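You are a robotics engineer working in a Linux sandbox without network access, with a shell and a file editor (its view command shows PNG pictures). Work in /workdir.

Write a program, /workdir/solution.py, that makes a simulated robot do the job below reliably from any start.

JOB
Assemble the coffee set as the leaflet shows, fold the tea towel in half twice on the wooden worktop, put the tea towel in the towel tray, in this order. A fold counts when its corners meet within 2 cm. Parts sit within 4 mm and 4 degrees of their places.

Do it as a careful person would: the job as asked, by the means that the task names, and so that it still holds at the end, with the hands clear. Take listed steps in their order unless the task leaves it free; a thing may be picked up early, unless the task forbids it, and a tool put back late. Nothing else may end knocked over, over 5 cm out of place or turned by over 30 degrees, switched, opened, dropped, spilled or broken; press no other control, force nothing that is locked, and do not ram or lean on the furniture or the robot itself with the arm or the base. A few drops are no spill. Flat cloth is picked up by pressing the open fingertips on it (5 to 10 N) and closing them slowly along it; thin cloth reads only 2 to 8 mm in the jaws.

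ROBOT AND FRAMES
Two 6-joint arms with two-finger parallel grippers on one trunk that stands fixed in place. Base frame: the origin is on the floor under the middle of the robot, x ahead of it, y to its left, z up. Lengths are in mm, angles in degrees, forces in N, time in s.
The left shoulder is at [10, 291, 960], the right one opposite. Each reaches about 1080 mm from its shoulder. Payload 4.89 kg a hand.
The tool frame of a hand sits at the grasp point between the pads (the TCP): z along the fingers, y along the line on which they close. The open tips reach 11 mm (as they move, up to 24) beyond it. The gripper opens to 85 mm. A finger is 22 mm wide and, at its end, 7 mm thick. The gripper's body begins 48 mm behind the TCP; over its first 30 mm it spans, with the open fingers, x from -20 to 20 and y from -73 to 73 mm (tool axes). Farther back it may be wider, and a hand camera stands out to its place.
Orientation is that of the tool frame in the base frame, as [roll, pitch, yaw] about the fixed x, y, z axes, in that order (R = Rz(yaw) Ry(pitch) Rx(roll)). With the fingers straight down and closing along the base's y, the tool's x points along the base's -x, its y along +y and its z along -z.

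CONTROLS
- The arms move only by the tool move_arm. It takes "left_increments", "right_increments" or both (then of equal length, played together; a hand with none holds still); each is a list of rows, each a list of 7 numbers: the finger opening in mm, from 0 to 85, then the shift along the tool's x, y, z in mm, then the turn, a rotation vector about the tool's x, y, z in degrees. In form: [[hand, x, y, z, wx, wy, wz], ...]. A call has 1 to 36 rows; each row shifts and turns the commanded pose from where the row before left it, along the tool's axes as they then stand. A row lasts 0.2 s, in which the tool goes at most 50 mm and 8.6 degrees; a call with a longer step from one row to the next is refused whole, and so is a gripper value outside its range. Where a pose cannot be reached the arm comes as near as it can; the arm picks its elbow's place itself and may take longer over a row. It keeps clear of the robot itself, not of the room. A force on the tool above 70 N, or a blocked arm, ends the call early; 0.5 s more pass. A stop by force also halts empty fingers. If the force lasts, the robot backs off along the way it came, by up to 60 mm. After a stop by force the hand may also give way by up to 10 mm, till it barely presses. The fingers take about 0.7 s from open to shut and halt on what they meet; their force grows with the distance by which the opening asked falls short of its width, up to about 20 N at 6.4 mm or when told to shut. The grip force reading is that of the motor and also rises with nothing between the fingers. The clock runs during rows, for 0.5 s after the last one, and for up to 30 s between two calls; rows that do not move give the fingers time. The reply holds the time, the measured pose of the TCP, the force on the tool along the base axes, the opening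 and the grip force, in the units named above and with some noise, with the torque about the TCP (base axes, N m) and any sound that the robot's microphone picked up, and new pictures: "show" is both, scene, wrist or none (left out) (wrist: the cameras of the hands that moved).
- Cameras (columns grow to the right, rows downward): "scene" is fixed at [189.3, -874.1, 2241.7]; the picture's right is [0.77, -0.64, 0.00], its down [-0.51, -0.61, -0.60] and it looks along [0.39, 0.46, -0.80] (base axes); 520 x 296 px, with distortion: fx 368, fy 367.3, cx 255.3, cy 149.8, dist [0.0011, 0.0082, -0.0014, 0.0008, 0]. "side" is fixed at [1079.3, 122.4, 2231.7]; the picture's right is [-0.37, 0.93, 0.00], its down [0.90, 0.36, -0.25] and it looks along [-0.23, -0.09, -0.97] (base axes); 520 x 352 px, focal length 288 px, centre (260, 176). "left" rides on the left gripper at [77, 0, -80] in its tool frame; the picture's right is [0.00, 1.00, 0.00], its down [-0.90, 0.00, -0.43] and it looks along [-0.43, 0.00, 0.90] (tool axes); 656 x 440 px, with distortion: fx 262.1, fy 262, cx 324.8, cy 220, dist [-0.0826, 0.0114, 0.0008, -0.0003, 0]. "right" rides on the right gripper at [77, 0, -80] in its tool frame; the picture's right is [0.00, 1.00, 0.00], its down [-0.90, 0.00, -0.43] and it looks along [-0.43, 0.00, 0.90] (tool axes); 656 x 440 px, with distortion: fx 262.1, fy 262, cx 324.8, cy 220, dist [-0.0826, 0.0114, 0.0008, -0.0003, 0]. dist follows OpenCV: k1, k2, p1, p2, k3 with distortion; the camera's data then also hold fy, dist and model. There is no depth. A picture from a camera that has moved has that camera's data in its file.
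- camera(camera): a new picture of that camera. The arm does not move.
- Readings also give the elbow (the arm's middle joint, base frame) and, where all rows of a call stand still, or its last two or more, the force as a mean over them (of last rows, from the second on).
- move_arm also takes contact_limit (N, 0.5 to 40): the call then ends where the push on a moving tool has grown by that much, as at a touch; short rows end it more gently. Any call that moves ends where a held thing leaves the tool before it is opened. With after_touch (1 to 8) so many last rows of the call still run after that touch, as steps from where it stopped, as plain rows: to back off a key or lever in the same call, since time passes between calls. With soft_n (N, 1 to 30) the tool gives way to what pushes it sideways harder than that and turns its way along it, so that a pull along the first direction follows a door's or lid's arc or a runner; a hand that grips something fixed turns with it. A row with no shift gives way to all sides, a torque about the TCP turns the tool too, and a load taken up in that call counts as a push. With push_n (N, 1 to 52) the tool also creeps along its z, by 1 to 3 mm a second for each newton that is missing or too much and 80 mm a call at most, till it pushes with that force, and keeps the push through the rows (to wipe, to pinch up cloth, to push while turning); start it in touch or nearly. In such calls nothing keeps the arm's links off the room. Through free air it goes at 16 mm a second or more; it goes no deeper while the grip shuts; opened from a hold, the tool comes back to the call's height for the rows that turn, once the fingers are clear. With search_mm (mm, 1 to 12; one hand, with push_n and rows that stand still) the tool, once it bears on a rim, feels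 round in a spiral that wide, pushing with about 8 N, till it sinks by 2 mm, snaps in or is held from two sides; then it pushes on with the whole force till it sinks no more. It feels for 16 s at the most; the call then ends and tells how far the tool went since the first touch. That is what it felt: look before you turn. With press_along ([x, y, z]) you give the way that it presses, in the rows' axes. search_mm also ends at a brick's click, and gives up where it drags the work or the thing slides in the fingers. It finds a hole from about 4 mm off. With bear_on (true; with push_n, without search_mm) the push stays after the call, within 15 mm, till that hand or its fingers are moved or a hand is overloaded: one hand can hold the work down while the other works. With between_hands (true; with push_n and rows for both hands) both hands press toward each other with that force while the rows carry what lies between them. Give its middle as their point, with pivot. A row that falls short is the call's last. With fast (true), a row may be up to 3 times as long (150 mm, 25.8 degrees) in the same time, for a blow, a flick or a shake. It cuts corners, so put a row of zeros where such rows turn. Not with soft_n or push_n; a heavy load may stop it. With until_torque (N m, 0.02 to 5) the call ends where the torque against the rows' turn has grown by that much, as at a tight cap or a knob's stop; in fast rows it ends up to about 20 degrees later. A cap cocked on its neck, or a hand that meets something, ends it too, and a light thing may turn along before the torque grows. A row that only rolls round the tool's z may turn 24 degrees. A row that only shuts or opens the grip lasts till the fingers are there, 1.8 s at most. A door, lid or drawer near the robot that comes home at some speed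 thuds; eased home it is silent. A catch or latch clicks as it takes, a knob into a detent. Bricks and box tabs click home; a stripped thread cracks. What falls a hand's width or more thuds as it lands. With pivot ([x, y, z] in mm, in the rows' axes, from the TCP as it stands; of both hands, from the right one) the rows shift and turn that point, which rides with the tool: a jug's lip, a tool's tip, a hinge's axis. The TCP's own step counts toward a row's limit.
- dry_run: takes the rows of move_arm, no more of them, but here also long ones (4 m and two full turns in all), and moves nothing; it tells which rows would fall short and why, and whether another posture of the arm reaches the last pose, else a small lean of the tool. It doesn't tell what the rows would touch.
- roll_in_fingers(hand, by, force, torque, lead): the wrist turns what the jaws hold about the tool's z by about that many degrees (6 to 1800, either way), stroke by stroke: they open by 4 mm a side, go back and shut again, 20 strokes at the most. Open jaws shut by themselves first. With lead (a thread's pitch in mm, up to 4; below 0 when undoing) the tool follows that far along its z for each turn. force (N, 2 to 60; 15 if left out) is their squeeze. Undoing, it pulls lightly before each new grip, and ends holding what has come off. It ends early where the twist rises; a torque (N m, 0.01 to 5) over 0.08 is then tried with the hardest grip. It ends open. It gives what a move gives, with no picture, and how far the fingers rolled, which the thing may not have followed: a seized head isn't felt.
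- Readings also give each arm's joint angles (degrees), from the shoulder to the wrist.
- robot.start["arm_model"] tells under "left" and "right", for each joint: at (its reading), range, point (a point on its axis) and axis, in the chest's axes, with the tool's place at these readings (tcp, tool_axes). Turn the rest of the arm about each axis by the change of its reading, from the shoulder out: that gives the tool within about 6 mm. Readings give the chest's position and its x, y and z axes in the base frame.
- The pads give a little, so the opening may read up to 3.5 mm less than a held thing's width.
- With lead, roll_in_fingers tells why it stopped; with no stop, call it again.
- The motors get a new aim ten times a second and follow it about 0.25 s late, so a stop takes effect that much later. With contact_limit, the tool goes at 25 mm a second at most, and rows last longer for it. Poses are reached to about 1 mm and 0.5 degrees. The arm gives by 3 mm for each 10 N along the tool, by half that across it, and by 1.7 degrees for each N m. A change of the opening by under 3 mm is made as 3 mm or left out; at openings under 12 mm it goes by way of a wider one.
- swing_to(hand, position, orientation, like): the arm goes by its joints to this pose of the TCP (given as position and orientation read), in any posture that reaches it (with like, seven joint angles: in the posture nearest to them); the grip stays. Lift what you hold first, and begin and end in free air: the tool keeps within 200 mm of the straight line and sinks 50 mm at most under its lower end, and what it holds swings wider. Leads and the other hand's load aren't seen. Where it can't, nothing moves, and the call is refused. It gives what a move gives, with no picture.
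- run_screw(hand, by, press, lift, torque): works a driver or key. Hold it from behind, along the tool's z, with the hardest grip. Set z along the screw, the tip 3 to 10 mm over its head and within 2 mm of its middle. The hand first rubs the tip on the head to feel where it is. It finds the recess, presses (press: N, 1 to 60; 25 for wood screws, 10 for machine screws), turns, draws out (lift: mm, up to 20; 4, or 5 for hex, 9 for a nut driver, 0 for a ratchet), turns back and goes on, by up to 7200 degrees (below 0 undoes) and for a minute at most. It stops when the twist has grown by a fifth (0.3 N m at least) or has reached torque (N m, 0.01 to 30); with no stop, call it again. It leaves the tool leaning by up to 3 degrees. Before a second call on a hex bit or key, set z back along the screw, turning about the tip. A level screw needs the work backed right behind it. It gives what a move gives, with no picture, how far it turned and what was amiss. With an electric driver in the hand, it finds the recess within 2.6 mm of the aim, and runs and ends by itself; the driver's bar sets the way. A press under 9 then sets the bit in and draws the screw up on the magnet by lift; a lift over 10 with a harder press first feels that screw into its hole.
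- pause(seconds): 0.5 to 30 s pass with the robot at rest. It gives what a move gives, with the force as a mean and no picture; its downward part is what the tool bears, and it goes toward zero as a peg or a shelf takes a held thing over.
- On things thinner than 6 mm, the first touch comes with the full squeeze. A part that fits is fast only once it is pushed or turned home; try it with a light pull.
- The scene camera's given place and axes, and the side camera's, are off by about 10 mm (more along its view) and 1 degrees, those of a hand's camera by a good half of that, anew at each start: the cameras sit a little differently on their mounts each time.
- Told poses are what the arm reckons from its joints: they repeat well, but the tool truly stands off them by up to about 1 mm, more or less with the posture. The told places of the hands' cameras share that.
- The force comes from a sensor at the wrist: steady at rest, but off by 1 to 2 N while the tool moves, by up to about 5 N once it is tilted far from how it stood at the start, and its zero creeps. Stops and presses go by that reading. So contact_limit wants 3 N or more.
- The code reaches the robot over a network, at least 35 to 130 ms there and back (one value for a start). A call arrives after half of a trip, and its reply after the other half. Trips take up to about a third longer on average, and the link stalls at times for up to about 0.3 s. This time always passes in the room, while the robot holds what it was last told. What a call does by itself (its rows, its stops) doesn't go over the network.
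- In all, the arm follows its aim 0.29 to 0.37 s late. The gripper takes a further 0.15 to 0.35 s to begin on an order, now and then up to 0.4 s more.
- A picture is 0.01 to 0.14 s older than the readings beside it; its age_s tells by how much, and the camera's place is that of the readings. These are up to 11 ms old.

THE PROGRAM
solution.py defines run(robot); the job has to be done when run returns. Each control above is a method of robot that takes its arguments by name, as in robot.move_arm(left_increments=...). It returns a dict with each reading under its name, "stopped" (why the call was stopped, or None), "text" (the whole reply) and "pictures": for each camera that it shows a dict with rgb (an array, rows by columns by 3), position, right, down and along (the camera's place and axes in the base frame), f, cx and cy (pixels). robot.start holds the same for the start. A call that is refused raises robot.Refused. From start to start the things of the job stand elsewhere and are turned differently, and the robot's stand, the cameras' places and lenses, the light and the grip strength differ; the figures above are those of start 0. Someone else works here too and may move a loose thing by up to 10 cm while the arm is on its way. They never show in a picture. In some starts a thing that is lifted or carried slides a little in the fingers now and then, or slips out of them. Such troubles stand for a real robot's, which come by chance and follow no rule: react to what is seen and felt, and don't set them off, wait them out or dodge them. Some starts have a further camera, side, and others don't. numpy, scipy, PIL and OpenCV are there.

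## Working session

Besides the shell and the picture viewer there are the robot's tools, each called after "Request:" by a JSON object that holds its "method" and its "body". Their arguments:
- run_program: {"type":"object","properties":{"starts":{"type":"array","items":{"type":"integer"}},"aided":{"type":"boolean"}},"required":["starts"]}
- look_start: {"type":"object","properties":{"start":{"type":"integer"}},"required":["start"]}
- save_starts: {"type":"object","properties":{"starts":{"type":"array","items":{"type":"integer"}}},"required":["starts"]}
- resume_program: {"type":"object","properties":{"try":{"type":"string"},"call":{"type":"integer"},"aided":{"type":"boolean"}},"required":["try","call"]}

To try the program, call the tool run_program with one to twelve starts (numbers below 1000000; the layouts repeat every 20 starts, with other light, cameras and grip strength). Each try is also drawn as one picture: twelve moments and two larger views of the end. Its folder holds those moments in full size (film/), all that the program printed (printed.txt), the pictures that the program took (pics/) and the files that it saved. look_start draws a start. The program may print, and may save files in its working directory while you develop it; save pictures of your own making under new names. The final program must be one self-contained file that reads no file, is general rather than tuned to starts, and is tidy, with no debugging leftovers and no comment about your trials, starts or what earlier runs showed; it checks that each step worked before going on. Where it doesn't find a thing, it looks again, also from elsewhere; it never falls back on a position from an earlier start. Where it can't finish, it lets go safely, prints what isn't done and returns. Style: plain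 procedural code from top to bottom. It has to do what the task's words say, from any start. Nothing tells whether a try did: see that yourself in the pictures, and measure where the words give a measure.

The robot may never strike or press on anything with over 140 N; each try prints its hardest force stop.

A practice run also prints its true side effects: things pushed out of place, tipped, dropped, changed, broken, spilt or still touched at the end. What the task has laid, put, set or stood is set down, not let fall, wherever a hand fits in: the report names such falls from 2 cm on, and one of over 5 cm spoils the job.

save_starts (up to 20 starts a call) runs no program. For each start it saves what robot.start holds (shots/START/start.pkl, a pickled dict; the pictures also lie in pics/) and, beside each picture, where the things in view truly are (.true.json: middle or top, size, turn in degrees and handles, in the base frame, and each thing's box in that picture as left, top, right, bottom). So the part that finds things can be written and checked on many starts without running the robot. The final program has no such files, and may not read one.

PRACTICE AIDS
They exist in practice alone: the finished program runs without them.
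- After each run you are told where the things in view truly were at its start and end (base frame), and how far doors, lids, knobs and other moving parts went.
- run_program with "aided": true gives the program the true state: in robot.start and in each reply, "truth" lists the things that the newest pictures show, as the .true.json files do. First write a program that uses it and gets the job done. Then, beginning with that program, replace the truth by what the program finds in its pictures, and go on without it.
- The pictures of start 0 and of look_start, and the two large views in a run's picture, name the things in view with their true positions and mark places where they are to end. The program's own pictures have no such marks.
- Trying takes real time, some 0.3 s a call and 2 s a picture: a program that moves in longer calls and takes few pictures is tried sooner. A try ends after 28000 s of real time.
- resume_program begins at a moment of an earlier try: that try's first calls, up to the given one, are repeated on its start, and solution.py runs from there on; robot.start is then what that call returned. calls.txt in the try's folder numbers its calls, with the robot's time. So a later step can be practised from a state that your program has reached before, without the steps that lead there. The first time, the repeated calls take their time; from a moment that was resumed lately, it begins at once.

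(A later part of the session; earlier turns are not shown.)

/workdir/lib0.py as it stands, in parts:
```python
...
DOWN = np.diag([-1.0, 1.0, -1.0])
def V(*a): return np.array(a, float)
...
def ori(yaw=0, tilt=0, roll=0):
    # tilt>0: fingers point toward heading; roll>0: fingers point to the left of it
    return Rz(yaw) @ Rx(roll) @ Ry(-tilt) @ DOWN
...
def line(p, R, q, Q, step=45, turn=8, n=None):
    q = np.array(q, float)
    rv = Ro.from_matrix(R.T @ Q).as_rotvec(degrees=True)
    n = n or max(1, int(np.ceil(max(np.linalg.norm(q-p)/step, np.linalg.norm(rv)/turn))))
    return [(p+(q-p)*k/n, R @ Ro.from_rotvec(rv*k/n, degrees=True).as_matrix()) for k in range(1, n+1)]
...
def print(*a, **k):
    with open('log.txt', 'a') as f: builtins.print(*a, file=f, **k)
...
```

```bash
cd /workdir; ls; cat lib0.py; echo ------; cat body.py
```

```text
body.py
lib0.py
mont.py
pics
runs
shots
solution.py
start0
tmp
import numpy as np, cv2, pickle, time
from scipy.spatial.transform import Rotation as Ro, Slerp
np.set_printoptions(precision=1, suppress=True, linewidth=200)
S = {}
DOWN = np.diag([-1.0, 1.0, -1.0])
def V(*a): return np.array(a, float)
def Rz(a): return Ro.from_euler('z', a, degrees=True).as_matrix()
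def Ry(a): return Ro.from_euler('y', a, degrees=True).as_matrix()
def Rx(a): return Ro.from_euler('x', a, degrees=True).as_matrix()
def ori(yaw=0, tilt=0, roll=0):
    # tilt>0: fingers point toward heading; roll>0: fingers point to the left of it
    return Rz(yaw) @ Rx(roll) @ Ry(-tilt) @ DOWN
def pose(hand):
    r = S['r']
    return np.array(r[hand+'_position'], float), Ro.from_euler('xyz', r[hand+'_orientation'], degrees=True).as_matrix()
def keep(r):
    S['r'] = {**S.get('r', {}), **r}
    for t in r.get('truth') or []: S.setdefault('T', {})[t['name']] = t
    return r
def stretch(hand, p, R):
    side = 1 if hand == 'left' else -1
    W = p - 242*R[:,2] - V(60, 420*side, 960)
    d = np.hypot(W[0], W[1])
    b = np.arctan2(W[1], W[0]) + side*np.arcsin(134/d)
    u = V(np.cos(b), np.sin(b), 0); a = V(-np.sin(b), np.cos(b), 0)
    v = np.cross(R[:,2], a); v /= np.linalg.norm(v)
    w = W - 100*v
    return np.hypot(w@u, w[2])
def line(p, R, q, Q, step=45, turn=8, n=None):
    q = np.array(q, float)
    rv = Ro.from_matrix(R.T @ Q).as_rotvec(degrees=True)
    n = n or max(1, int(np.ceil(max(np.linalg.norm(q-p)/step, np.linalg.norm(rv)/turn))))
    return [(p+(q-p)*k/n, R @ Ro.from_rotvec(rv*k/n, degrees=True).as_matrix()) for k in range(1, n+1)]
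def play(paths, grips={}, **kw):
    n = max(len(w) for w in paths.values())
    G = {}
    for h in paths:
        paths[h] = list(paths[h]) + [paths[h][-1]]*(n-len(paths[h]))
        g = grips.get(h, S.setdefault('g'+h, 85))
        G[h] = list(g)+[g[-1]]*(n-len(g)) if np.ndim(g) else [g]*n
        S['g'+h] = G[h][-1]
    for i in range(0, n, 36):
        args = {}
        for h, w in paths.items():
            p, R = pose(h); rows = []
            for (q, Q), g in zip(w[i:i+36], G[h][i:i+36]):
                rows.append([float(g), *map(float, R.T@(q-p)), *map(float, Ro.from_matrix(R.T@Q).as_rotvec(degrees=True))])
                p, R = q, Q
            args[h+'_increments'] = rows
        k = dict(kw)
        if i+36 < n: k.pop('show', None)
        r = keep(S['robot'].move_arm(**args, **k))
        if r['stopped']:
            print('stopped:', r['stopped']); break
    return r
def go(hand, q, Q=None, grip=None, step=45, turn=8, hold=0, **kw):
    p, R = pose(hand)
    w = line(p, R, q, R if Q is None else Q, step, turn)
    return play({hand: w+[w[-1]]*hold}, {} if grip is None else {hand: grip}, **kw)
def go2(t, grip=None, step=45, turn=8, hold=0, **kw):
    n = max(len(line(*pose(h), *t[h], step, turn)) for h in t)
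    P = {h: line(*pose(h), *t[h], n=n) for h in t}
    return play({h: w+[w[-1]]*hold for h, w in P.items()}, {} if grip is None else {h: grip for h in t}, **kw)
def still(hands, grips, **kw):
    if isinstance(hands, str): hands = [hands]
    return play({h: [pose(h)]*len(grips) for h in hands}, {h: list(grips) for h in hands}, **kw)
def init(robot):
    S.clear(); S['robot'] = robot; keep(robot.start)
def cam_to(hand, campos, yaw, tilt, **kw):
    Q = ori(yaw, tilt)
    return go(hand, np.array(campos) - Q @ np.array([77,0,-80.]), Q, **kw)
def truth():
    return S['T']
def snap(*cams):
    for c in cams: r = keep(S['robot'].camera(camera=c))
    return r
def st(tag, *hands):
    r = S['r']
    for h in hands or ('left', 'right'):
        print(tag, 't', r['t'], h, r[h+'_position'], r[h+'_orientation'], 'F', r[h+'_force'], 'w', r[h+'_grip_width'], r[h+'_grasp_force'])
def towel(tag=''):
    t = truth()['tea towel']
    c = np.array(t['own_corners'])
    print(tag, 'towel', c.astype(int).tolist(), 'top', t['top_z'], 'open', t['lies_open'], 'd01 %.0f d32 %.0f d03 %.0f d12 %.0f d02 %.0f d13 %.0f' % tuple(np.linalg.norm(c[a]-c[b]) for a, b in [(0,1),(3,2),(0,3),(1,2),(0,2),(1,3)]))
    return c
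import os, re
def start_no():
    m = re.search(r'start(\d+)', os.getcwd())
    print('cwd', os.getcwd())
    return int(m.group(1)) if m else -1
import builtins
def print(*a, **k):
    with open('log.txt', 'a') as f: builtins.print(*a, file=f, **k)
def start_no():
    m = re.search(r'start(\d+)', os.getcwd())
    return int(m.group(1)) if m else -1
def towel(tag=''):
    t = truth()['tea towel']
    c = np.array(t['own_corners'])
    print(tag, 'towel', str(c.astype(int).tolist()).replace(', ', ','), 'top', t['top_z'], 'open', t['lies_open'], 'd01 %.0f d32 %.0f d03 %.0f d12 %.0f d02 %.0f d13 %.0f' % tuple(np.linalg.norm(c[a]-c[b]) for a, b in [(0,1),(3,2),(0,3),(1,2),(0,2),(1,3)]))
    return c
def pinch(H, opening, push=7, show='none'):
    still(H, [opening]*3, push_n=push)
    r = still(H, [opening*0.75, opening*0.5, opening*0.27, 0, 0], push_n=push, show=show); st('pinch', *H)
    return r
def pinch(H, opening, push=7, show='none', n=8):
    still(H, [opening]*3, push_n=push)
    g = list(np.linspace(opening, 0, n+1))[1:] + [0]*4
    P = {}
    for h in H:
        p, R = pose(h)
        P[h] = [(p + R[:,0]*0.15*(-1)**k, R) for k in range(len(g))]
    r = play(P, {h: g for h in H}, push_n=push, show=show); st('pinch', *H)
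    return r
def fold1(depth=22, opening=36, inset=16, far=772, dy=0):
    c = towel()
    H = ('left', 'right')
    Q = {'left': ori(90), 'right': ori(-90)}
    dx = depth - opening/2
    a = {'right': c[0]+V(dx, inset, 0), 'left': c[3]+V(dx, -inset, 0)}
    go2({h: (a[h]+V(0,0,150), Q[h]) for h in H}, grip=opening)
    go2({h: (a[h]+V(0,0,28), Q[h]) for h in H})
    pinch(H, opening)
    a = {h: pose(h)[0] for h in H}
    D = far - (c[1,0]+c[2,0])/2 + 20
    play({h: line(a[h], Q[h], a[h]+V(0,0,25), Q[h], 15) + line(a[h]+V(0,0,25), Q[h], a[h]+V(D,dy,30), Q[h], 25) for h in H}, show='wrist'); c = towel('drag')
    a = {h: pose(h)[0]*V(1,1,0)+V(0,0,911) for h in H}
    b = {'right': c[1]+V(-30, inset, 0), 'left': c[2]+V(-19, -inset, 0)}
    def arc(h, s, hi=105):
        t = np.pi*s
        m = (a[h]+b[h])/2; e = (b[h]-a[h])/2
        return (m - e*np.cos(t) + V(0,0,30+hi*np.sin(t)), Q[h])
    play({h: [arc(h, s) for s in np.linspace(0.12, 0.98, 18)] for h in H})
    still(H, [30])
    go2({h: (pose(h)[0]+V(15,0,100), Q[h]) for h in H}, step=20)
------
def run(robot):
    init(robot)
    v = (start_no()//20) % 8
    hands, sg, d2, o2, tA, tB, roll = [(2, 1, 32, 48, 20, 3, 0), (2, 1, 38, 52, 20, 3, 0), (2, -1, 32, 48, 20, 3, 0), (2, 1, 32, 44, 12, -3, 15),
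        (2, -1, 36, 44, 25, 8, 0), (1, 1, 32, 48, 0, 0, 80), (1, 1, 40, 56, 0, 0, 80), (2, 1, 28, 44, 20, 3, 0)][v]
    print('variant', v, hands, sg, d2, o2, tA, tB, roll)
    fold1(dy=-15 if sg < 0 else 0)
    go2({'left': (V(740,100,1100), ori()), 'right': (V(560,-230,1100), ori())}, grip=o2, show='wrist'); c = towel('fold1')
    ends = [(c[0]+c[1])/2, (c[2]+c[3])/2][::sg]
    H = ['left', 'right'][:hands]
    gx = {'left': 18 if hands == 2 else 65, 'right': 128}
    def Qf(h, r=0):
        return Rx(-r*sg) @ (ori(0, tA) if h == 'right' else Ry(-tB) @ ori(170*0+180) if hands == 2 else ori())
    def tip(h, p, r=0):
        Q = Qf(h, r)
        return p - Q[:,2]*24, Q
    a = {h: V(ends[0][0]-gx[h], ends[0][1]+sg*(d2-o2/2), 911) for h in H}
    if hands == 2:
        go('left', V(760, 200, 1100), ori(90))
        go('left', *tip('left', a['left']+V(0,0,110)))
        go('right', *tip('right', a['right']+V(0,0,110)))
    else:
        go('left', *tip('left', a['left']+V(0,0,110)))
    go2({h: tip(h, a[h]+V(0,0,9)) for h in H}, show='both'); st('above2')
    pinch(H, o2, show='wrist'); c = towel('pinch2')
    end = [(c[0]+c[1])/2, (c[2]+c[3])/2][::sg][1]
    b = {h: V(end[0]-gx[h], end[1]-sg*(d2+2), 917) for h in H}
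    def arc(h, s, hi=150):
        t = np.pi*s
        m = (a[h]+b[h])/2; e = (b[h]-a[h])/2
        r = roll*s if hands == 2 else np.interp(s, [0.2, 0.65, 0.8, 1], [0, roll, roll, 25])
        return tip(h, m - e*np.cos(t) + V(0,0,8+hi*np.sin(t)), r)
    play({h: [arc(h, s) for s in np.linspace(0.02, 0.5, 16)] for h in H}, show='both'); towel('top2'); st('top2', *H)
    play({h: [arc(h, s) for s in np.linspace(0.52, 0.98, 22)] for h in H}, show='wrist'); towel('down2'); st('down2', *H)
    still(H, [36], show='wrist')
    go2({h: (pose(h)[0]+V(0,15*sg,100), pose(h)[1]) for h in H}, step=20, show='wrist'); c = towel('fold2')
    go('right', V(560,-230,1100), ori(), show='none')
    go('left', V(740,100+100*sg,1100), ori(90))
    go('left', V(700,100+100*sg,1060), ori(), grip=85, show='wrist'); c = towel('fold2')
```

```bash
cd /workdir; ls runs; for s in 15 35 55 75; do echo == $s; cat runs/006_start$s/log.txt; done
```

```text
002_start0
003_start15
004_start15
004_start35
004_start55
004_start75
005_start115
005_start135
005_start15
005_start155
005_start35
005_start55
005_start75
005_start95
006_start115
006_start135
006_start15
006_start155
006_start35
006_start55
006_start75
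006_start95
== 15
variant 0 2 1 32 48 20 3 0
 towel [[712,-104,911],[1013,-107,911],[1022,296,911],[721,298,911]] top 913.0 open 1.0 d01 301 d32 301 d03 402 d12 403 d02 506 d13 499
pinch t 11.1 left [725.0, 282.4, 935.2] [-180.0, 0.4, -89.8] F [-0.5, 0.0, 7.8] w 1.9 34.9
pinch t 11.1 right [716.6, -88.3, 935.2] [179.8, -0.1, 89.7] F [-0.5, -0.3, 7.5] w 1.9 35.1
drag towel [[490,-104,939],[770,-102,911],[771,301,911],[499,294,943]] top 947.0 open 0.97 d01 281 d32 274 d03 398 d12 403 d02 494 d13 481
fold1 towel [[773,-101,920],[767,-102,911],[772,301,911],[766,299,921]] top 925.0 open 0.52 d01 11 d32 12 d03 400 d12 403 d02 402 d13 401
above2 t 33.3 left [754.3, -7.9, 1058.2] [-179.7, -2.2, -26.9] F [-0.1, 0.4, 0.1] w 48.0 0.1
above2 t 33.3 right [633.4, -93.1, 1018.6] [179.8, 20.0, -180.0] F [0.3, -0.2, 1.5] w 48.0 0.0
pinch t 39.6 left [755.0, -8.7, 1015.9] [-179.7, -2.1, -26.9] F [0.3, 0.1, 0.4] w 0.0 27.7
pinch t 39.6 right [644.1, -93.1, 987.1] [179.8, 19.9, -180.0] F [-0.4, -0.1, 1.0] w 0.0 25.0
pinch2 towel [[773,-101,920],[767,-102,911],[772,301,911],[766,299,921]] top 925.0 open 0.52 d01 11 d32 12 d03 400 d12 403 d02 402 d13 401
== 35
variant 1 2 1 38 52 20 3 0
 towel [[712,-104,911],[1013,-107,911],[1022,296,911],[721,298,911]] top 913.0 open 1.0 d01 301 d32 301 d03 402 d12 403 d02 506 d13 499
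pinch t 14.4 left [725.0, 282.2, 936.3] [-179.7, 0.2, -90.1] F [0.7, -0.7, 6.0] w 2.8 8.3
pinch t 14.4 right [717.1, -87.7, 936.0] [179.6, 0.0, 89.9] F [-0.5, -0.7, 7.5] w 2.3 9.9
drag towel [[490,-105,939],[768,-107,911],[777,296,911],[498,295,938]] top 947.0 open 0.98 d01 279 d32 280 d03 400 d12 403 d02 494 d13 485
fold1 towel [[774,-106,920],[767,-106,911],[778,297,911],[771,295,921]] top 925.0 open 0.51 d01 11 d32 12 d03 401 d12 403 d02 403 d13 401
above2 t 37.0 left [755.4, -7.0, 1057.6] [-179.6, -2.4, -26.7] F [-0.3, 0.1, 0.5] w 52.9 0.1
above2 t 37.0 right [634.3, -94.0, 1018.9] [179.8, 20.0, 179.9] F [1.4, -0.8, 0.8] w 52.4 0.1
pinch t 41.9 left [755.8, -7.4, 1030.4] [-179.6, -2.4, -26.7] F [-0.1, 0.2, 0.9] w 0.0 23.9
pinch t 41.9 right [644.5, -94.1, 992.8] [179.8, 20.0, 179.9] F [0.8, -0.8, 1.0] w 0.0 24.5
pinch2 towel [[774,-106,920],[767,-106,911],[778,297,911],[771,295,921]] top 925.0 open 0.51 d01 11 d32 12 d03 401 d12 403 d02 403 d13 401
== 55
variant 2 2 -1 32 48 20 3 0
 towel [[712,-104,911],[1013,-107,911],[1022,296,911],[721,298,911]] top 913.0 open 1.0 d01 301 d32 301 d03 402 d12 403 d02 506 d13 499
pinch t 15.0 left [725.9, 282.3, 935.3] [-179.5, 0.0, -90.0] F [-1.0, 0.2, 6.3] w 3.2 5.3
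pinch t 15.0 right [716.1, -88.3, 935.8] [179.9, -0.2, 90.0] F [-1.3, -0.4, 7.0] w 3.6 2.8
drag towel [[490,-118,938],[769,-116,911],[771,287,911],[500,279,943]] top 948.0 open 0.97 d01 280 d32 273 d03 397 d12 403 d02 494 d13 479
fold1 towel [[775,-115,920],[767,-116,911],[773,287,911],[765,285,922]] top 925.0 open 0.52 d01 12 d32 14 d03 400 d12 403 d02 402 d13 401
above2 t 38.9 left [750.7, 275.4, 1038.1] [180.0, -2.8, -5.5] F [0.2, 0.3, -0.3] w 47.6 0.0
above2 t 38.9 right [625.2, 227.7, 1043.6] [179.7, 18.1, 180.0] F [0.0, -1.4, -1.0] w 48.5 0.1
stopped: stopped in row 6 (left hand): the arm was blocked (forearm on the other arm); the commanded pose is now the measured one
pinch t 43.3 left [755.3, 280.6, 1001.2] [-179.8, -3.1, -5.1] F [-0.6, 0.5, 0.4] w 11.6 0.1
pinch t 43.3 right [627.8, 228.6, 1011.6] [-179.5, 17.3, -179.3] F [0.4, -1.3, -1.2] w 12.1 0.0
pinch2 towel [[775,-115,920],[767,-116,911],[773,287,911],[765,285,922]] top 925.0 open 0.52 d01 12 d32 14 d03 400 d12 403 d02 402 d13 401
== 75
variant 3 2 1 32 44 12 -3 15
 towel [[712,-104,911],[1013,-107,911],[1022,296,911],[721,298,911]] top 913.0 open 1.0 d01 301 d32 301 d03 402 d12 403 d02 506 d13 499
pinch t 16.9 left [724.6, 281.3, 935.2] [-179.6, 0.1, -90.1] F [1.0, -0.5, 7.9] w 1.9 40.3
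pinch t 16.9 right [715.7, -88.9, 935.3] [179.9, 0.0, 89.9] F [-0.2, -0.6, 7.3] w 1.9 39.8
drag towel [[490,-103,938],[768,-107,911],[777,296,911],[499,296,939]] top 947.0 open 0.98 d01 279 d32 279 d03 399 d12 403 d02 492 d13 485
fold1 towel [[777,-104,920],[765,-106,911],[780,296,911],[773,296,921]] top 925.0 open 0.51 d01 15 d32 12 d03 400 d12 402 d02 400 d13 402
above2 t 39.9 left [755.9, -9.5, 1059.0] [179.1, 2.6, -26.9] F [0.9, -0.2, -0.1] w 44.0 0.2
above2 t 39.9 right [638.2, -94.8, 1020.1] [179.7, 11.9, -179.9] F [-0.1, -0.3, -0.2] w 44.0 0.1
pinch t 44.8 left [753.7, -9.2, 1010.5] [178.9, 2.3, -26.9] F [1.0, -0.5, 0.4] w 0.0 31.9
pinch t 44.8 right [647.8, -95.2, 972.7] [179.9, 12.0, -179.9] F [0.1, -0.1, -0.3] w 0.0 32.2
pinch2 towel [[777,-104,920],[765,-106,911],[780,296,911],[773,296,921]] top 925.0 open 0.51 d01 15 d32 12 d03 400 d12 402 d02 400 d13 402
```

```bash
cd /workdir; ls runs/006_start55 runs/006_start55/pics runs/006_start55/film; cat runs/006_start55/calls.txt | tail -15 | cut -c1-250; python3 -c "
import pickle
s=pickle.load(open('shots/15/start.pkl','rb'))
import json
print(s['arm_model'])
"
```

```text
runs/006_start55:
calls.txt
film
film.png
log.txt
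pics
printed.txt
solution.py

runs/006_start55/film:
00_0s.png
01_6s.png
02_6s.png
03_15s.png
04_22s.png
05_29s.png
06_29s.png
07_35s.png
08_39s.png
09_43s.png
10_43s.png
11_43s.png

runs/006_start55/pics:
000_left.json
000_left.png
000_right.json
000_right.png
000_scene.json
000_scene.png
000_side.json
000_side.png
007_left.json
007_left.png
007_right.json
007_right.png
012_left.json
012_left.png
012_right.json
012_right.png
018_left.json
018_left.png
018_right.json
018_right.png
018_scene.json
018_scene.png
020_left.json
020_left.png
020_right.json
020_right.png
1 3.1 s move_arm
2 4.5 s move_arm
3 5.8 s move_arm
4 15.0 s move_arm
5 18.1 s move_arm
6 22.4 s move_arm
7 23.9 s move_arm
8 25.7 s move_arm
9 29.0 s move_arm
10 32.1 s move_arm
11 35.1 s move_arm
12 38.0 s move_arm
13 38.9 s move_arm
14 40.2 s move_arm
15 43.3 s move_arm
{'left': {'at': [13.08, 3.49, 0.0, 82.44, 85.85, 89.99, 13.05], 'range': [[-170.0, 170.0], [-95.0, 112.0], [0.0, 0.0], [2.0, 164.0], [-66.0, 273.0], [-170.0, 170.0], [-175.0, 175.0]], 'point': [[60.0, 420.0, 0.0], [28.8, 285.6, 0.0], [28.8, 285.6, 0.0], [83.6, 407.3, 424.2], [464.5, 318.9, 452.0], [435.8, 195.2, 452.0], [533.0, 172.5, 351.9]], 'axis': [[0.0, 0.0, -1.0], [0.2262, 0.9741, 0.0], [0.0, 0.0, 0.0], [0.2262, 0.9741, 0.0], [-0.2262, -0.9741, 0.0], [0.9741, -0.2262, -0.0015], [0.0015, -0.0001, 1.0]], 'slides': [False, False, False, False, False, False, False], 'tcp': [532.8, 172.6, 209.8], 'tool_axes': [[-1.0, 0.0005, 0.0015], [0.0005, 1.0, 0.0001], [-0.0015, 0.0001, -1.0]]}, 'right': {'at': [-9.39, -4.49, 0.0, 89.2, 84.68, 90.02, -9.36], 'range': [[-170.0, 170.0], [-95.0, 112.0], [0.0, 0.0], [2.0, 164.0], [-66.0, 273.0], [-170.0, 170.0], [-175.0, 175.0]], 'point': [[60.0, -420.0, 0.0], [82.5, -283.9, 0.0], [82.5, -283.9, 0.0], [28.3,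 -407.7, 423.7], [413.4, -471.3, 459.9], [434.1, -346.1, 459.9], [532.7, -362.4, 359.8]], 'axis': [[0.0, 0.0, 1.0], [0.1631, 0.9866, 0.0], [0.0, 0.0, 0.0], [0.1631, 0.9866, 0.0], [-0.1631, -0.9866, 0.0], [-0.9866, 0.1631, 0.0005], [-0.0006, -0.0002, -1.0]], 'slides': [False, False, False, False, False, False, False], 'tcp': [532.7, -362.4, 217.8], 'tool_axes': [[-1.0, 0.0006, 0.0006], [0.0006, 1.0, -0.0002], [-0.0006, -0.0002, -1.0]]}}
```

View /workdir/runs/006_start55/film/10_43s.png

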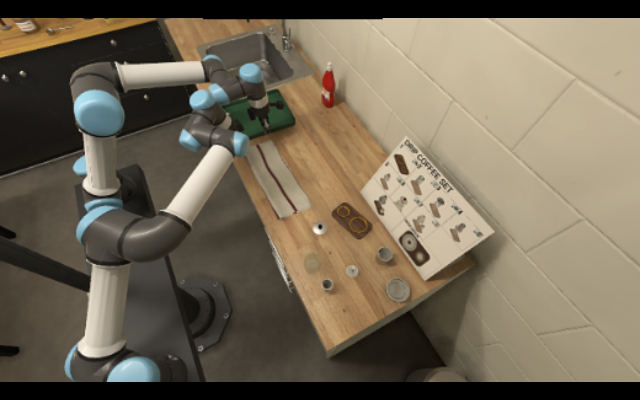

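```bash
cd /workdir; cat > tmp/lay.py <<'E'
import json,glob,numpy as np
for s in range(20):
    T={}
    for f in glob.glob(f'shots/{s}/pics/*.true.json')+glob.glob(f'shots/{s}/*.true.json'):
        d=json.load(open(f))
        for t in (d if isinstance(d,list) else d.get('things',d.get('truth',[]))): T[t['name']]=t
    if s==0:
        for k,v in T.items(): print(k,v)
    c=np.array(T['tea towel']['own_corners'])[:,:2].astype(int)
    b=[v for k,v in T.items() if 'board' in k][0]
    tr=[v for k,v in T.items() if 'tray' in k]
    print(s,c.tolist(),{k:v for k,v in b.items() if k in('middle','top','turn')},[{k:v for k,v in t.items() if k in('middle','top','turn')} for t in tr])
E
python3 tmp/lay.py
```

```text
serving board {'name': 'serving board', 'centre': [790.0, -372.0, 916.0], 'size': [160.0, 88.0, 13.0], 'yaw': -84.0, 'tilt': 0, 'foot_top_z': [910.0, 923.0], 'box': [44, 301, 126, 342]}
tasting glass {'name': 'tasting glass', 'centre': [705.0, -215.0, 945.0], 'size': [58.0, 58.0, 70.0], 'yaw': 51.0, 'tilt': 0, 'foot_top_z': [910.0, 980.0], 'box': [99, 279, 159, 334]}
filter saucer {'name': 'filter saucer', 'centre': [912.0, -424.0, 919.0], 'size': [80.0, 80.0, 18.0], 'yaw': -157.0, 'tilt': 0, 'foot_top_z': [910.0, 928.0], 'box': [64, 347, 100, 369]}
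filter chamber {'name': 'filter chamber', 'centre': [664.0, -522.0, 936.0], 'size': [52.0, 52.0, 52.0], 'yaw': 176.0, 'tilt': 0, 'foot_top_z': [910.0, 962.0], 'box': [-18, 258, 7, 293]}
filter press {'name': 'filter press', 'centre': [765.0, -549.0, 930.0], 'size': [44.0, 44.0, 41.0], 'yaw': -149.0, 'tilt': 0, 'foot_top_z': [910.0, 951.0], 'box': [-16, 299, 19, 326]}
filter lid {'name': 'filter lid', 'centre': [666.0, -414.0, 923.0], 'size': [56.0, 56.0, 27.0], 'yaw': 2.0, 'tilt': 0, 'foot_top_z': [910.0, 937.0], 'box': [22, 260, 52, 286]}
milk pot {'name': 'milk pot', 'centre': [814.0, -162.0, 932.0], 'size': [38.0, 38.0, 44.0], 'yaw': -63.0, 'tilt': 0, 'foot_top_z': [910.0, 954.0]}
tea towel {'name': 'tea towel', 'centre': [883.0, 91.0, 911.0], 'corners': [[738.0, 292.0, 911.0], [720.0, -110.0, 911.0], [1021.0, -120.0, 911.0], [1039.0, 283.0, 911.0]], 'top_z': 913.0, 'own_corners': [[720.0, -110.0, 911.0], [1021.0, -120.0, 911.0], [1039.0, 283.0, 911.0], [738.0, 292.0, 911.0]], 'lies_open': 1.0, 'box': [209, 300, 415, 401]}
wooden worktop {'name': 'wooden worktop', 'top': [890.0, -9.0, 910.0], 'size': [1172.0, 596.0], 'yaw': -90.0}
towel tray {'name': 'towel tray', 'top': [823.0, 460.0, 914.0], 'size': [242.0, 292.0], 'yaw': -91.0}
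0 [[720, -110], [1021, -120], [1039, 283], [738, 292]] {} [{'top': [823.0, 460.0, 914.0]}]
1 [[650, -93], [952, -92], [955, 311], [654, 310]] {} [{'top': [769.0, 494.0, 914.0]}]
2 [[659, -161], [961, -163], [968, 240], [667, 241]] {} [{'top': [803.0, 401.0, 914.0]}]
3 [[712, -54], [1013, -57], [1022, 346], [721, 348]] {} [{'top': [860.0, 504.0, 914.0]}]
4 [[712, -104], [1013, -107], [1022, 296], [721, 298]] {} [{'top': [819.0, 444.0, 914.0]}]
5 [[712, -54], [1013, -57], [1022, 346], [721, 348]] {} [{'top': [758.0, 507.0, 914.0]}]
6 [[712, -104], [1013, -107], [1022, 296], [721, 298]] {} [{'top': [762.0, 459.0, 914.0]}]
7 [[712, -54], [1013, -57], [1022, 346], [721, 348]] {} [{'top': [760.0, 500.0, 914.0]}]
8 [[708, -71], [1009, -71], [1017, 331], [716, 332]] {} [{'top': [751.0, 505.0, 914.0]}]
9 [[762, -104], [1063, -107], [1072, 296], [771, 298]] {} [{'top': [811.0, 447.0, 914.0]}]
10 [[712, -54], [1013, -57], [1022, 346], [721, 348]] {} [{'top': [801.0, 493.0, 914.0]}]
11 [[762, -104], [1063, -107], [1072, 296], [771, 298]] {} [{'top': [885.0, 462.0, 914.0]}]
12 [[712, -4], [1013, -7], [1022, 396], [721, 398]] {} [{'top': [817.0, 559.0, 914.0]}]
13 [[712, -54], [1013, -57], [1022, 346], [721, 348]] {} [{'top': [814.0, 500.0, 914.0]}]
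14 [[708, -58], [1009, -69], [1029, 333], [728, 344]] {} [{'top': [766.0, 503.0, 914.0]}]
15 [[712, -104], [1013, -107], [1022, 296], [721, 298]] {} [{}]
16 [[712, -54], [1013, -57], [1022, 346], [721, 348]] {} [{'top': [792.0, 507.0, 914.0]}]
17 [[723, -19], [1024, -11], [1019, 391], [717, 384]] {} [{'top': [765.0, 560.0, 914.0]}]
18 [[712, -54], [1013, -57], [1022, 346], [721, 348]] {} [{'top': [782.0, 502.0, 914.0]}]
19 [[749, 34], [1050, 28], [1064, 430], [763, 437]] {} [{'top': [797.0, 598.0, 914.0]}]
```

```bash
cd /workdir; cat > tmp/lay2.py <<'E'
import json,glob,numpy as np,cv2,pickle
def truth(s):
    T={}
    for f in glob.glob(f'/workdir/shots/{s}/pics/*.true.json'):
        d=json.load(open(f))
        for t in (d if isinstance(d,list) else d.get('things',d.get('truth',[]))): T[t['name']]=t
    return T
if __name__=='__main__':
  tiles=[]
  for s in range(20):
    T=truth(s)
    im=np.full((260,480,3),255,np.uint8)
    P=lambda x,y:(int((800-y)/3),int((1250-x)/3))
    def rect(c,sz,yaw,col):
        a=np.radians(yaw);u=np.array([np.cos(a),np.sin(a)]);v=np.array([-u[1],u[0]])
        pts=[P(*(np.array(c[:2])+i*u*sz[0]/2+j*v*sz[1]/2)) for i,j in[(1,1),(1,-1),(-1,-1),(-1,1)]]
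        cv2.polylines(im,[np.array(pts)],True,col)
    for k,t in T.items():
        if k=='tea towel': cv2.polylines(im,[np.array([P(*c[:2]) for c in t['own_corners']])],True,(0,0,255))
        elif 'top' in t: rect(t['top'],t['size'],t['yaw'],(0,140,0) if 'tray' in k else (150,150,150))
        elif 'board' in k: rect(t['centre'],t['size'],t['yaw'],(0,70,140))
        else:
            cv2.circle(im,P(*t['centre'][:2]),int(t['size'][0]/6),(200,0,0)); cv2.putText(im,k.split()[-1][:2],P(t['centre'][0]-10,t['centre'][1]+20),0,0.35,(0,0,0))
    cv2.line(im,P(1250,0),P(500,0),(220,220,220))
    cv2.putText(im,str(s),(5,20),0,0.6,(0,0,0))
    tiles.append(im)
    b=T['serving board']; print(s,b['centre'],b['yaw'])
  cv2.imwrite('/workdir/tmp/lay.png',np.vstack([np.hstack(tiles[i*4:i*4+4]) for i in range(5)]))
E
python3 tmp/lay2.py
```

```text
0 [790.0, -372.0, 916.0] -84.0
1 [823.0, -336.0, 916.0] -90.0
2 [737.0, -395.0, 916.0] -85.0
3 [835.0, -463.0, 916.0] 2.0
4 [862.0, -352.0, 916.0] 1.0
5 [729.0, -168.0, 916.0] 91.0
6 [795.0, -364.0, 916.0] -99.0
7 [767.0, -365.0, 916.0] -86.0
8 [720.0, -336.0, 916.0] -104.0
9 [855.0, -398.0, 916.0] 175.0
10 [695.0, -313.0, 916.0] -161.0
11 [774.0, -339.0, 916.0] 169.0
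12 [812.0, -280.0, 916.0] 22.0
13 [799.0, -251.0, 916.0] -87.0
14 [869.0, -322.0, 916.0] 18.0
15 [884.0, -240.0, 916.0] 105.0
16 [785.0, -325.0, 916.0] -90.0
17 [713.0, -225.0, 916.0] 112.0
18 [778.0, -326.0, 916.0] 173.0
19 [785.0, -225.0, 916.0] -90.0
```

View /workdir/tmp/lay.png

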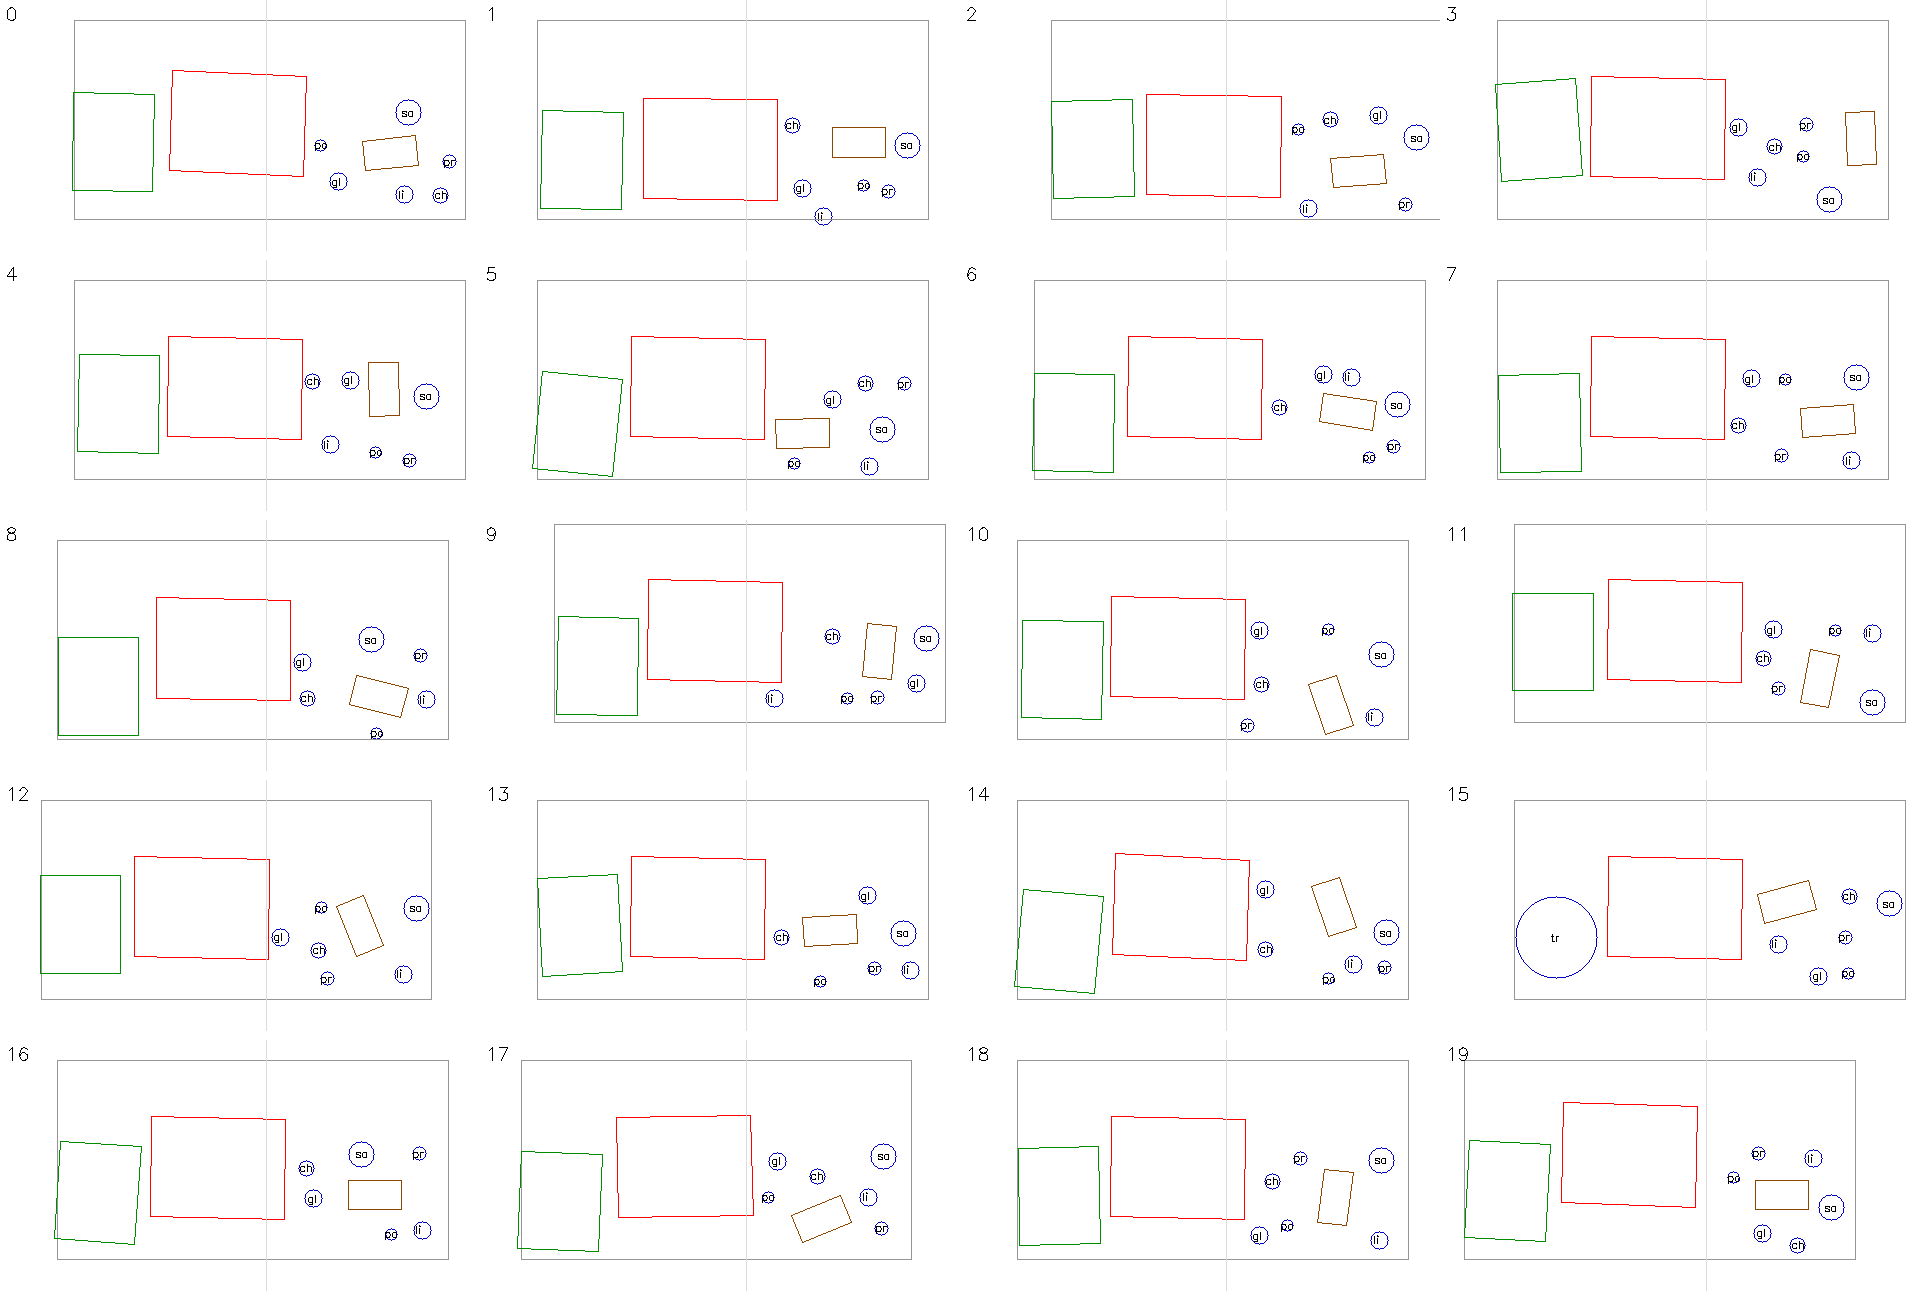

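```bash
cd /workdir; cat > tmp/arm.py <<'E'
import numpy as np, sys
sys.path.insert(0,'/workdir')
from lib0 import V,Rx,Ry,Rz,ori,stretch,DOWN
from scipy.spatial.transform import Rotation as Ro
def skel(hand,p,R):
    side = 1 if hand=='left' else -1
    B=V(60,420*side,960)
    z=R[:,2]
    W=p-242*z
    w=W-B; d=np.hypot(w[0],w[1])
    b=np.arctan2(w[1],w[0])+side*np.arcsin(134/d)
    u=V(np.cos(b),np.sin(b),0); a=V(-np.sin(b),np.cos(b),0)
    v=np.cross(z,a); v/=np.linalg.norm(v)
    W2=W-100*v; W1=W2+side*127*a
    r=(W1-B)@u; h=W1[2]-960; D=np.hypot(r,h)
    ang=np.arctan2(h,r)+np.arccos(np.clip((425**2+D*D-392**2)/(2*425*D),-1,1))
    E=B-side*7*a+425*(np.cos(ang)*u+V(0,0,np.sin(ang)))
    caps={'fore':(E,W1,40),'w1':(W1+side*20*a,W1-side*120*a,42),'w2':(W2-10*v,W2+110*v,42),'w3':(W-20*z,W+60*z,42),
      'grip':(p-150*z,p-75*z,40),'fing':(p-60*z-45*R[:,1],p-60*z+45*R[:,1],18),'tip':(p-50*z,p+14*z,14),
      'cam':(p+R@V(77,-12,-88),p+R@V(77,12,-88),20),'upper':(B-side*138*a,E-side*131*a,55)}
    # joint6
    x=R[:,0]
    q6=np.degrees(np.arctan2(np.cross(-v,x)@z,(-v)@x))
    return caps,D,q6
def segd(a,b,c,d):
    s=np.linspace(0,1,25)[:,None]
    P=a+(b-a)*s; e=d-c
    t=np.clip((P-c)@e/(e@e),0,1)[:,None]
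    return np.linalg.norm(P-(c+t*e),axis=1).min()
def clear(pl,Rl,pr,Rr):
    L,Dl,ql=skel('left',pl,Rl); Rr_,Dr,qr=skel('right',pr,Rr)
    best=min((segd(*L[i][:2],*Rr_[j][:2])-L[i][2]-Rr_[j][2],i,j) for i in L for j in Rr_)
    return best,round(Dl),round(Dr),round(ql),round(qr)
def E(o): return Ro.from_euler('xyz',o,degrees=True).as_matrix()
if __name__=='__main__':
    print(clear(V(755.3,280.6,1001.2),E([-179.8,-3.1,-5.1]),V(627.8,228.6,1011.6),E([-179.5,17.3,-179.3])))
    print(clear(V(750.7,275.4,1038.1),E([180,-2.8,-5.5]),V(625.2,227.7,1043.6),E([179.7,18.1,180])))
    print(clear(V(755,-8.7,1015.9),E([-179.7,-2.1,-26.9]),V(644,-93,987),E([179.8,19.9,180])))
    print(clear(V(458.9,121.4,1197.3),ori(),V(376.6,-662.1,1145.6),ori()))
E
python3 tmp/arm.py
```

```text
((np.float64(-0.7656079224186811), 'w2', 'w2'), 646, 755, -175, 41)
((np.float64(0.885848424389124), 'w2', 'w2'), 661, 760, -175, 42)
((np.float64(66.00949167242528), 'fing', 'grip'), 756, 537, -175, 19)
((np.float64(378.1486859929589), 'cam', 'upper'), 612, 509, -21, -57)
```

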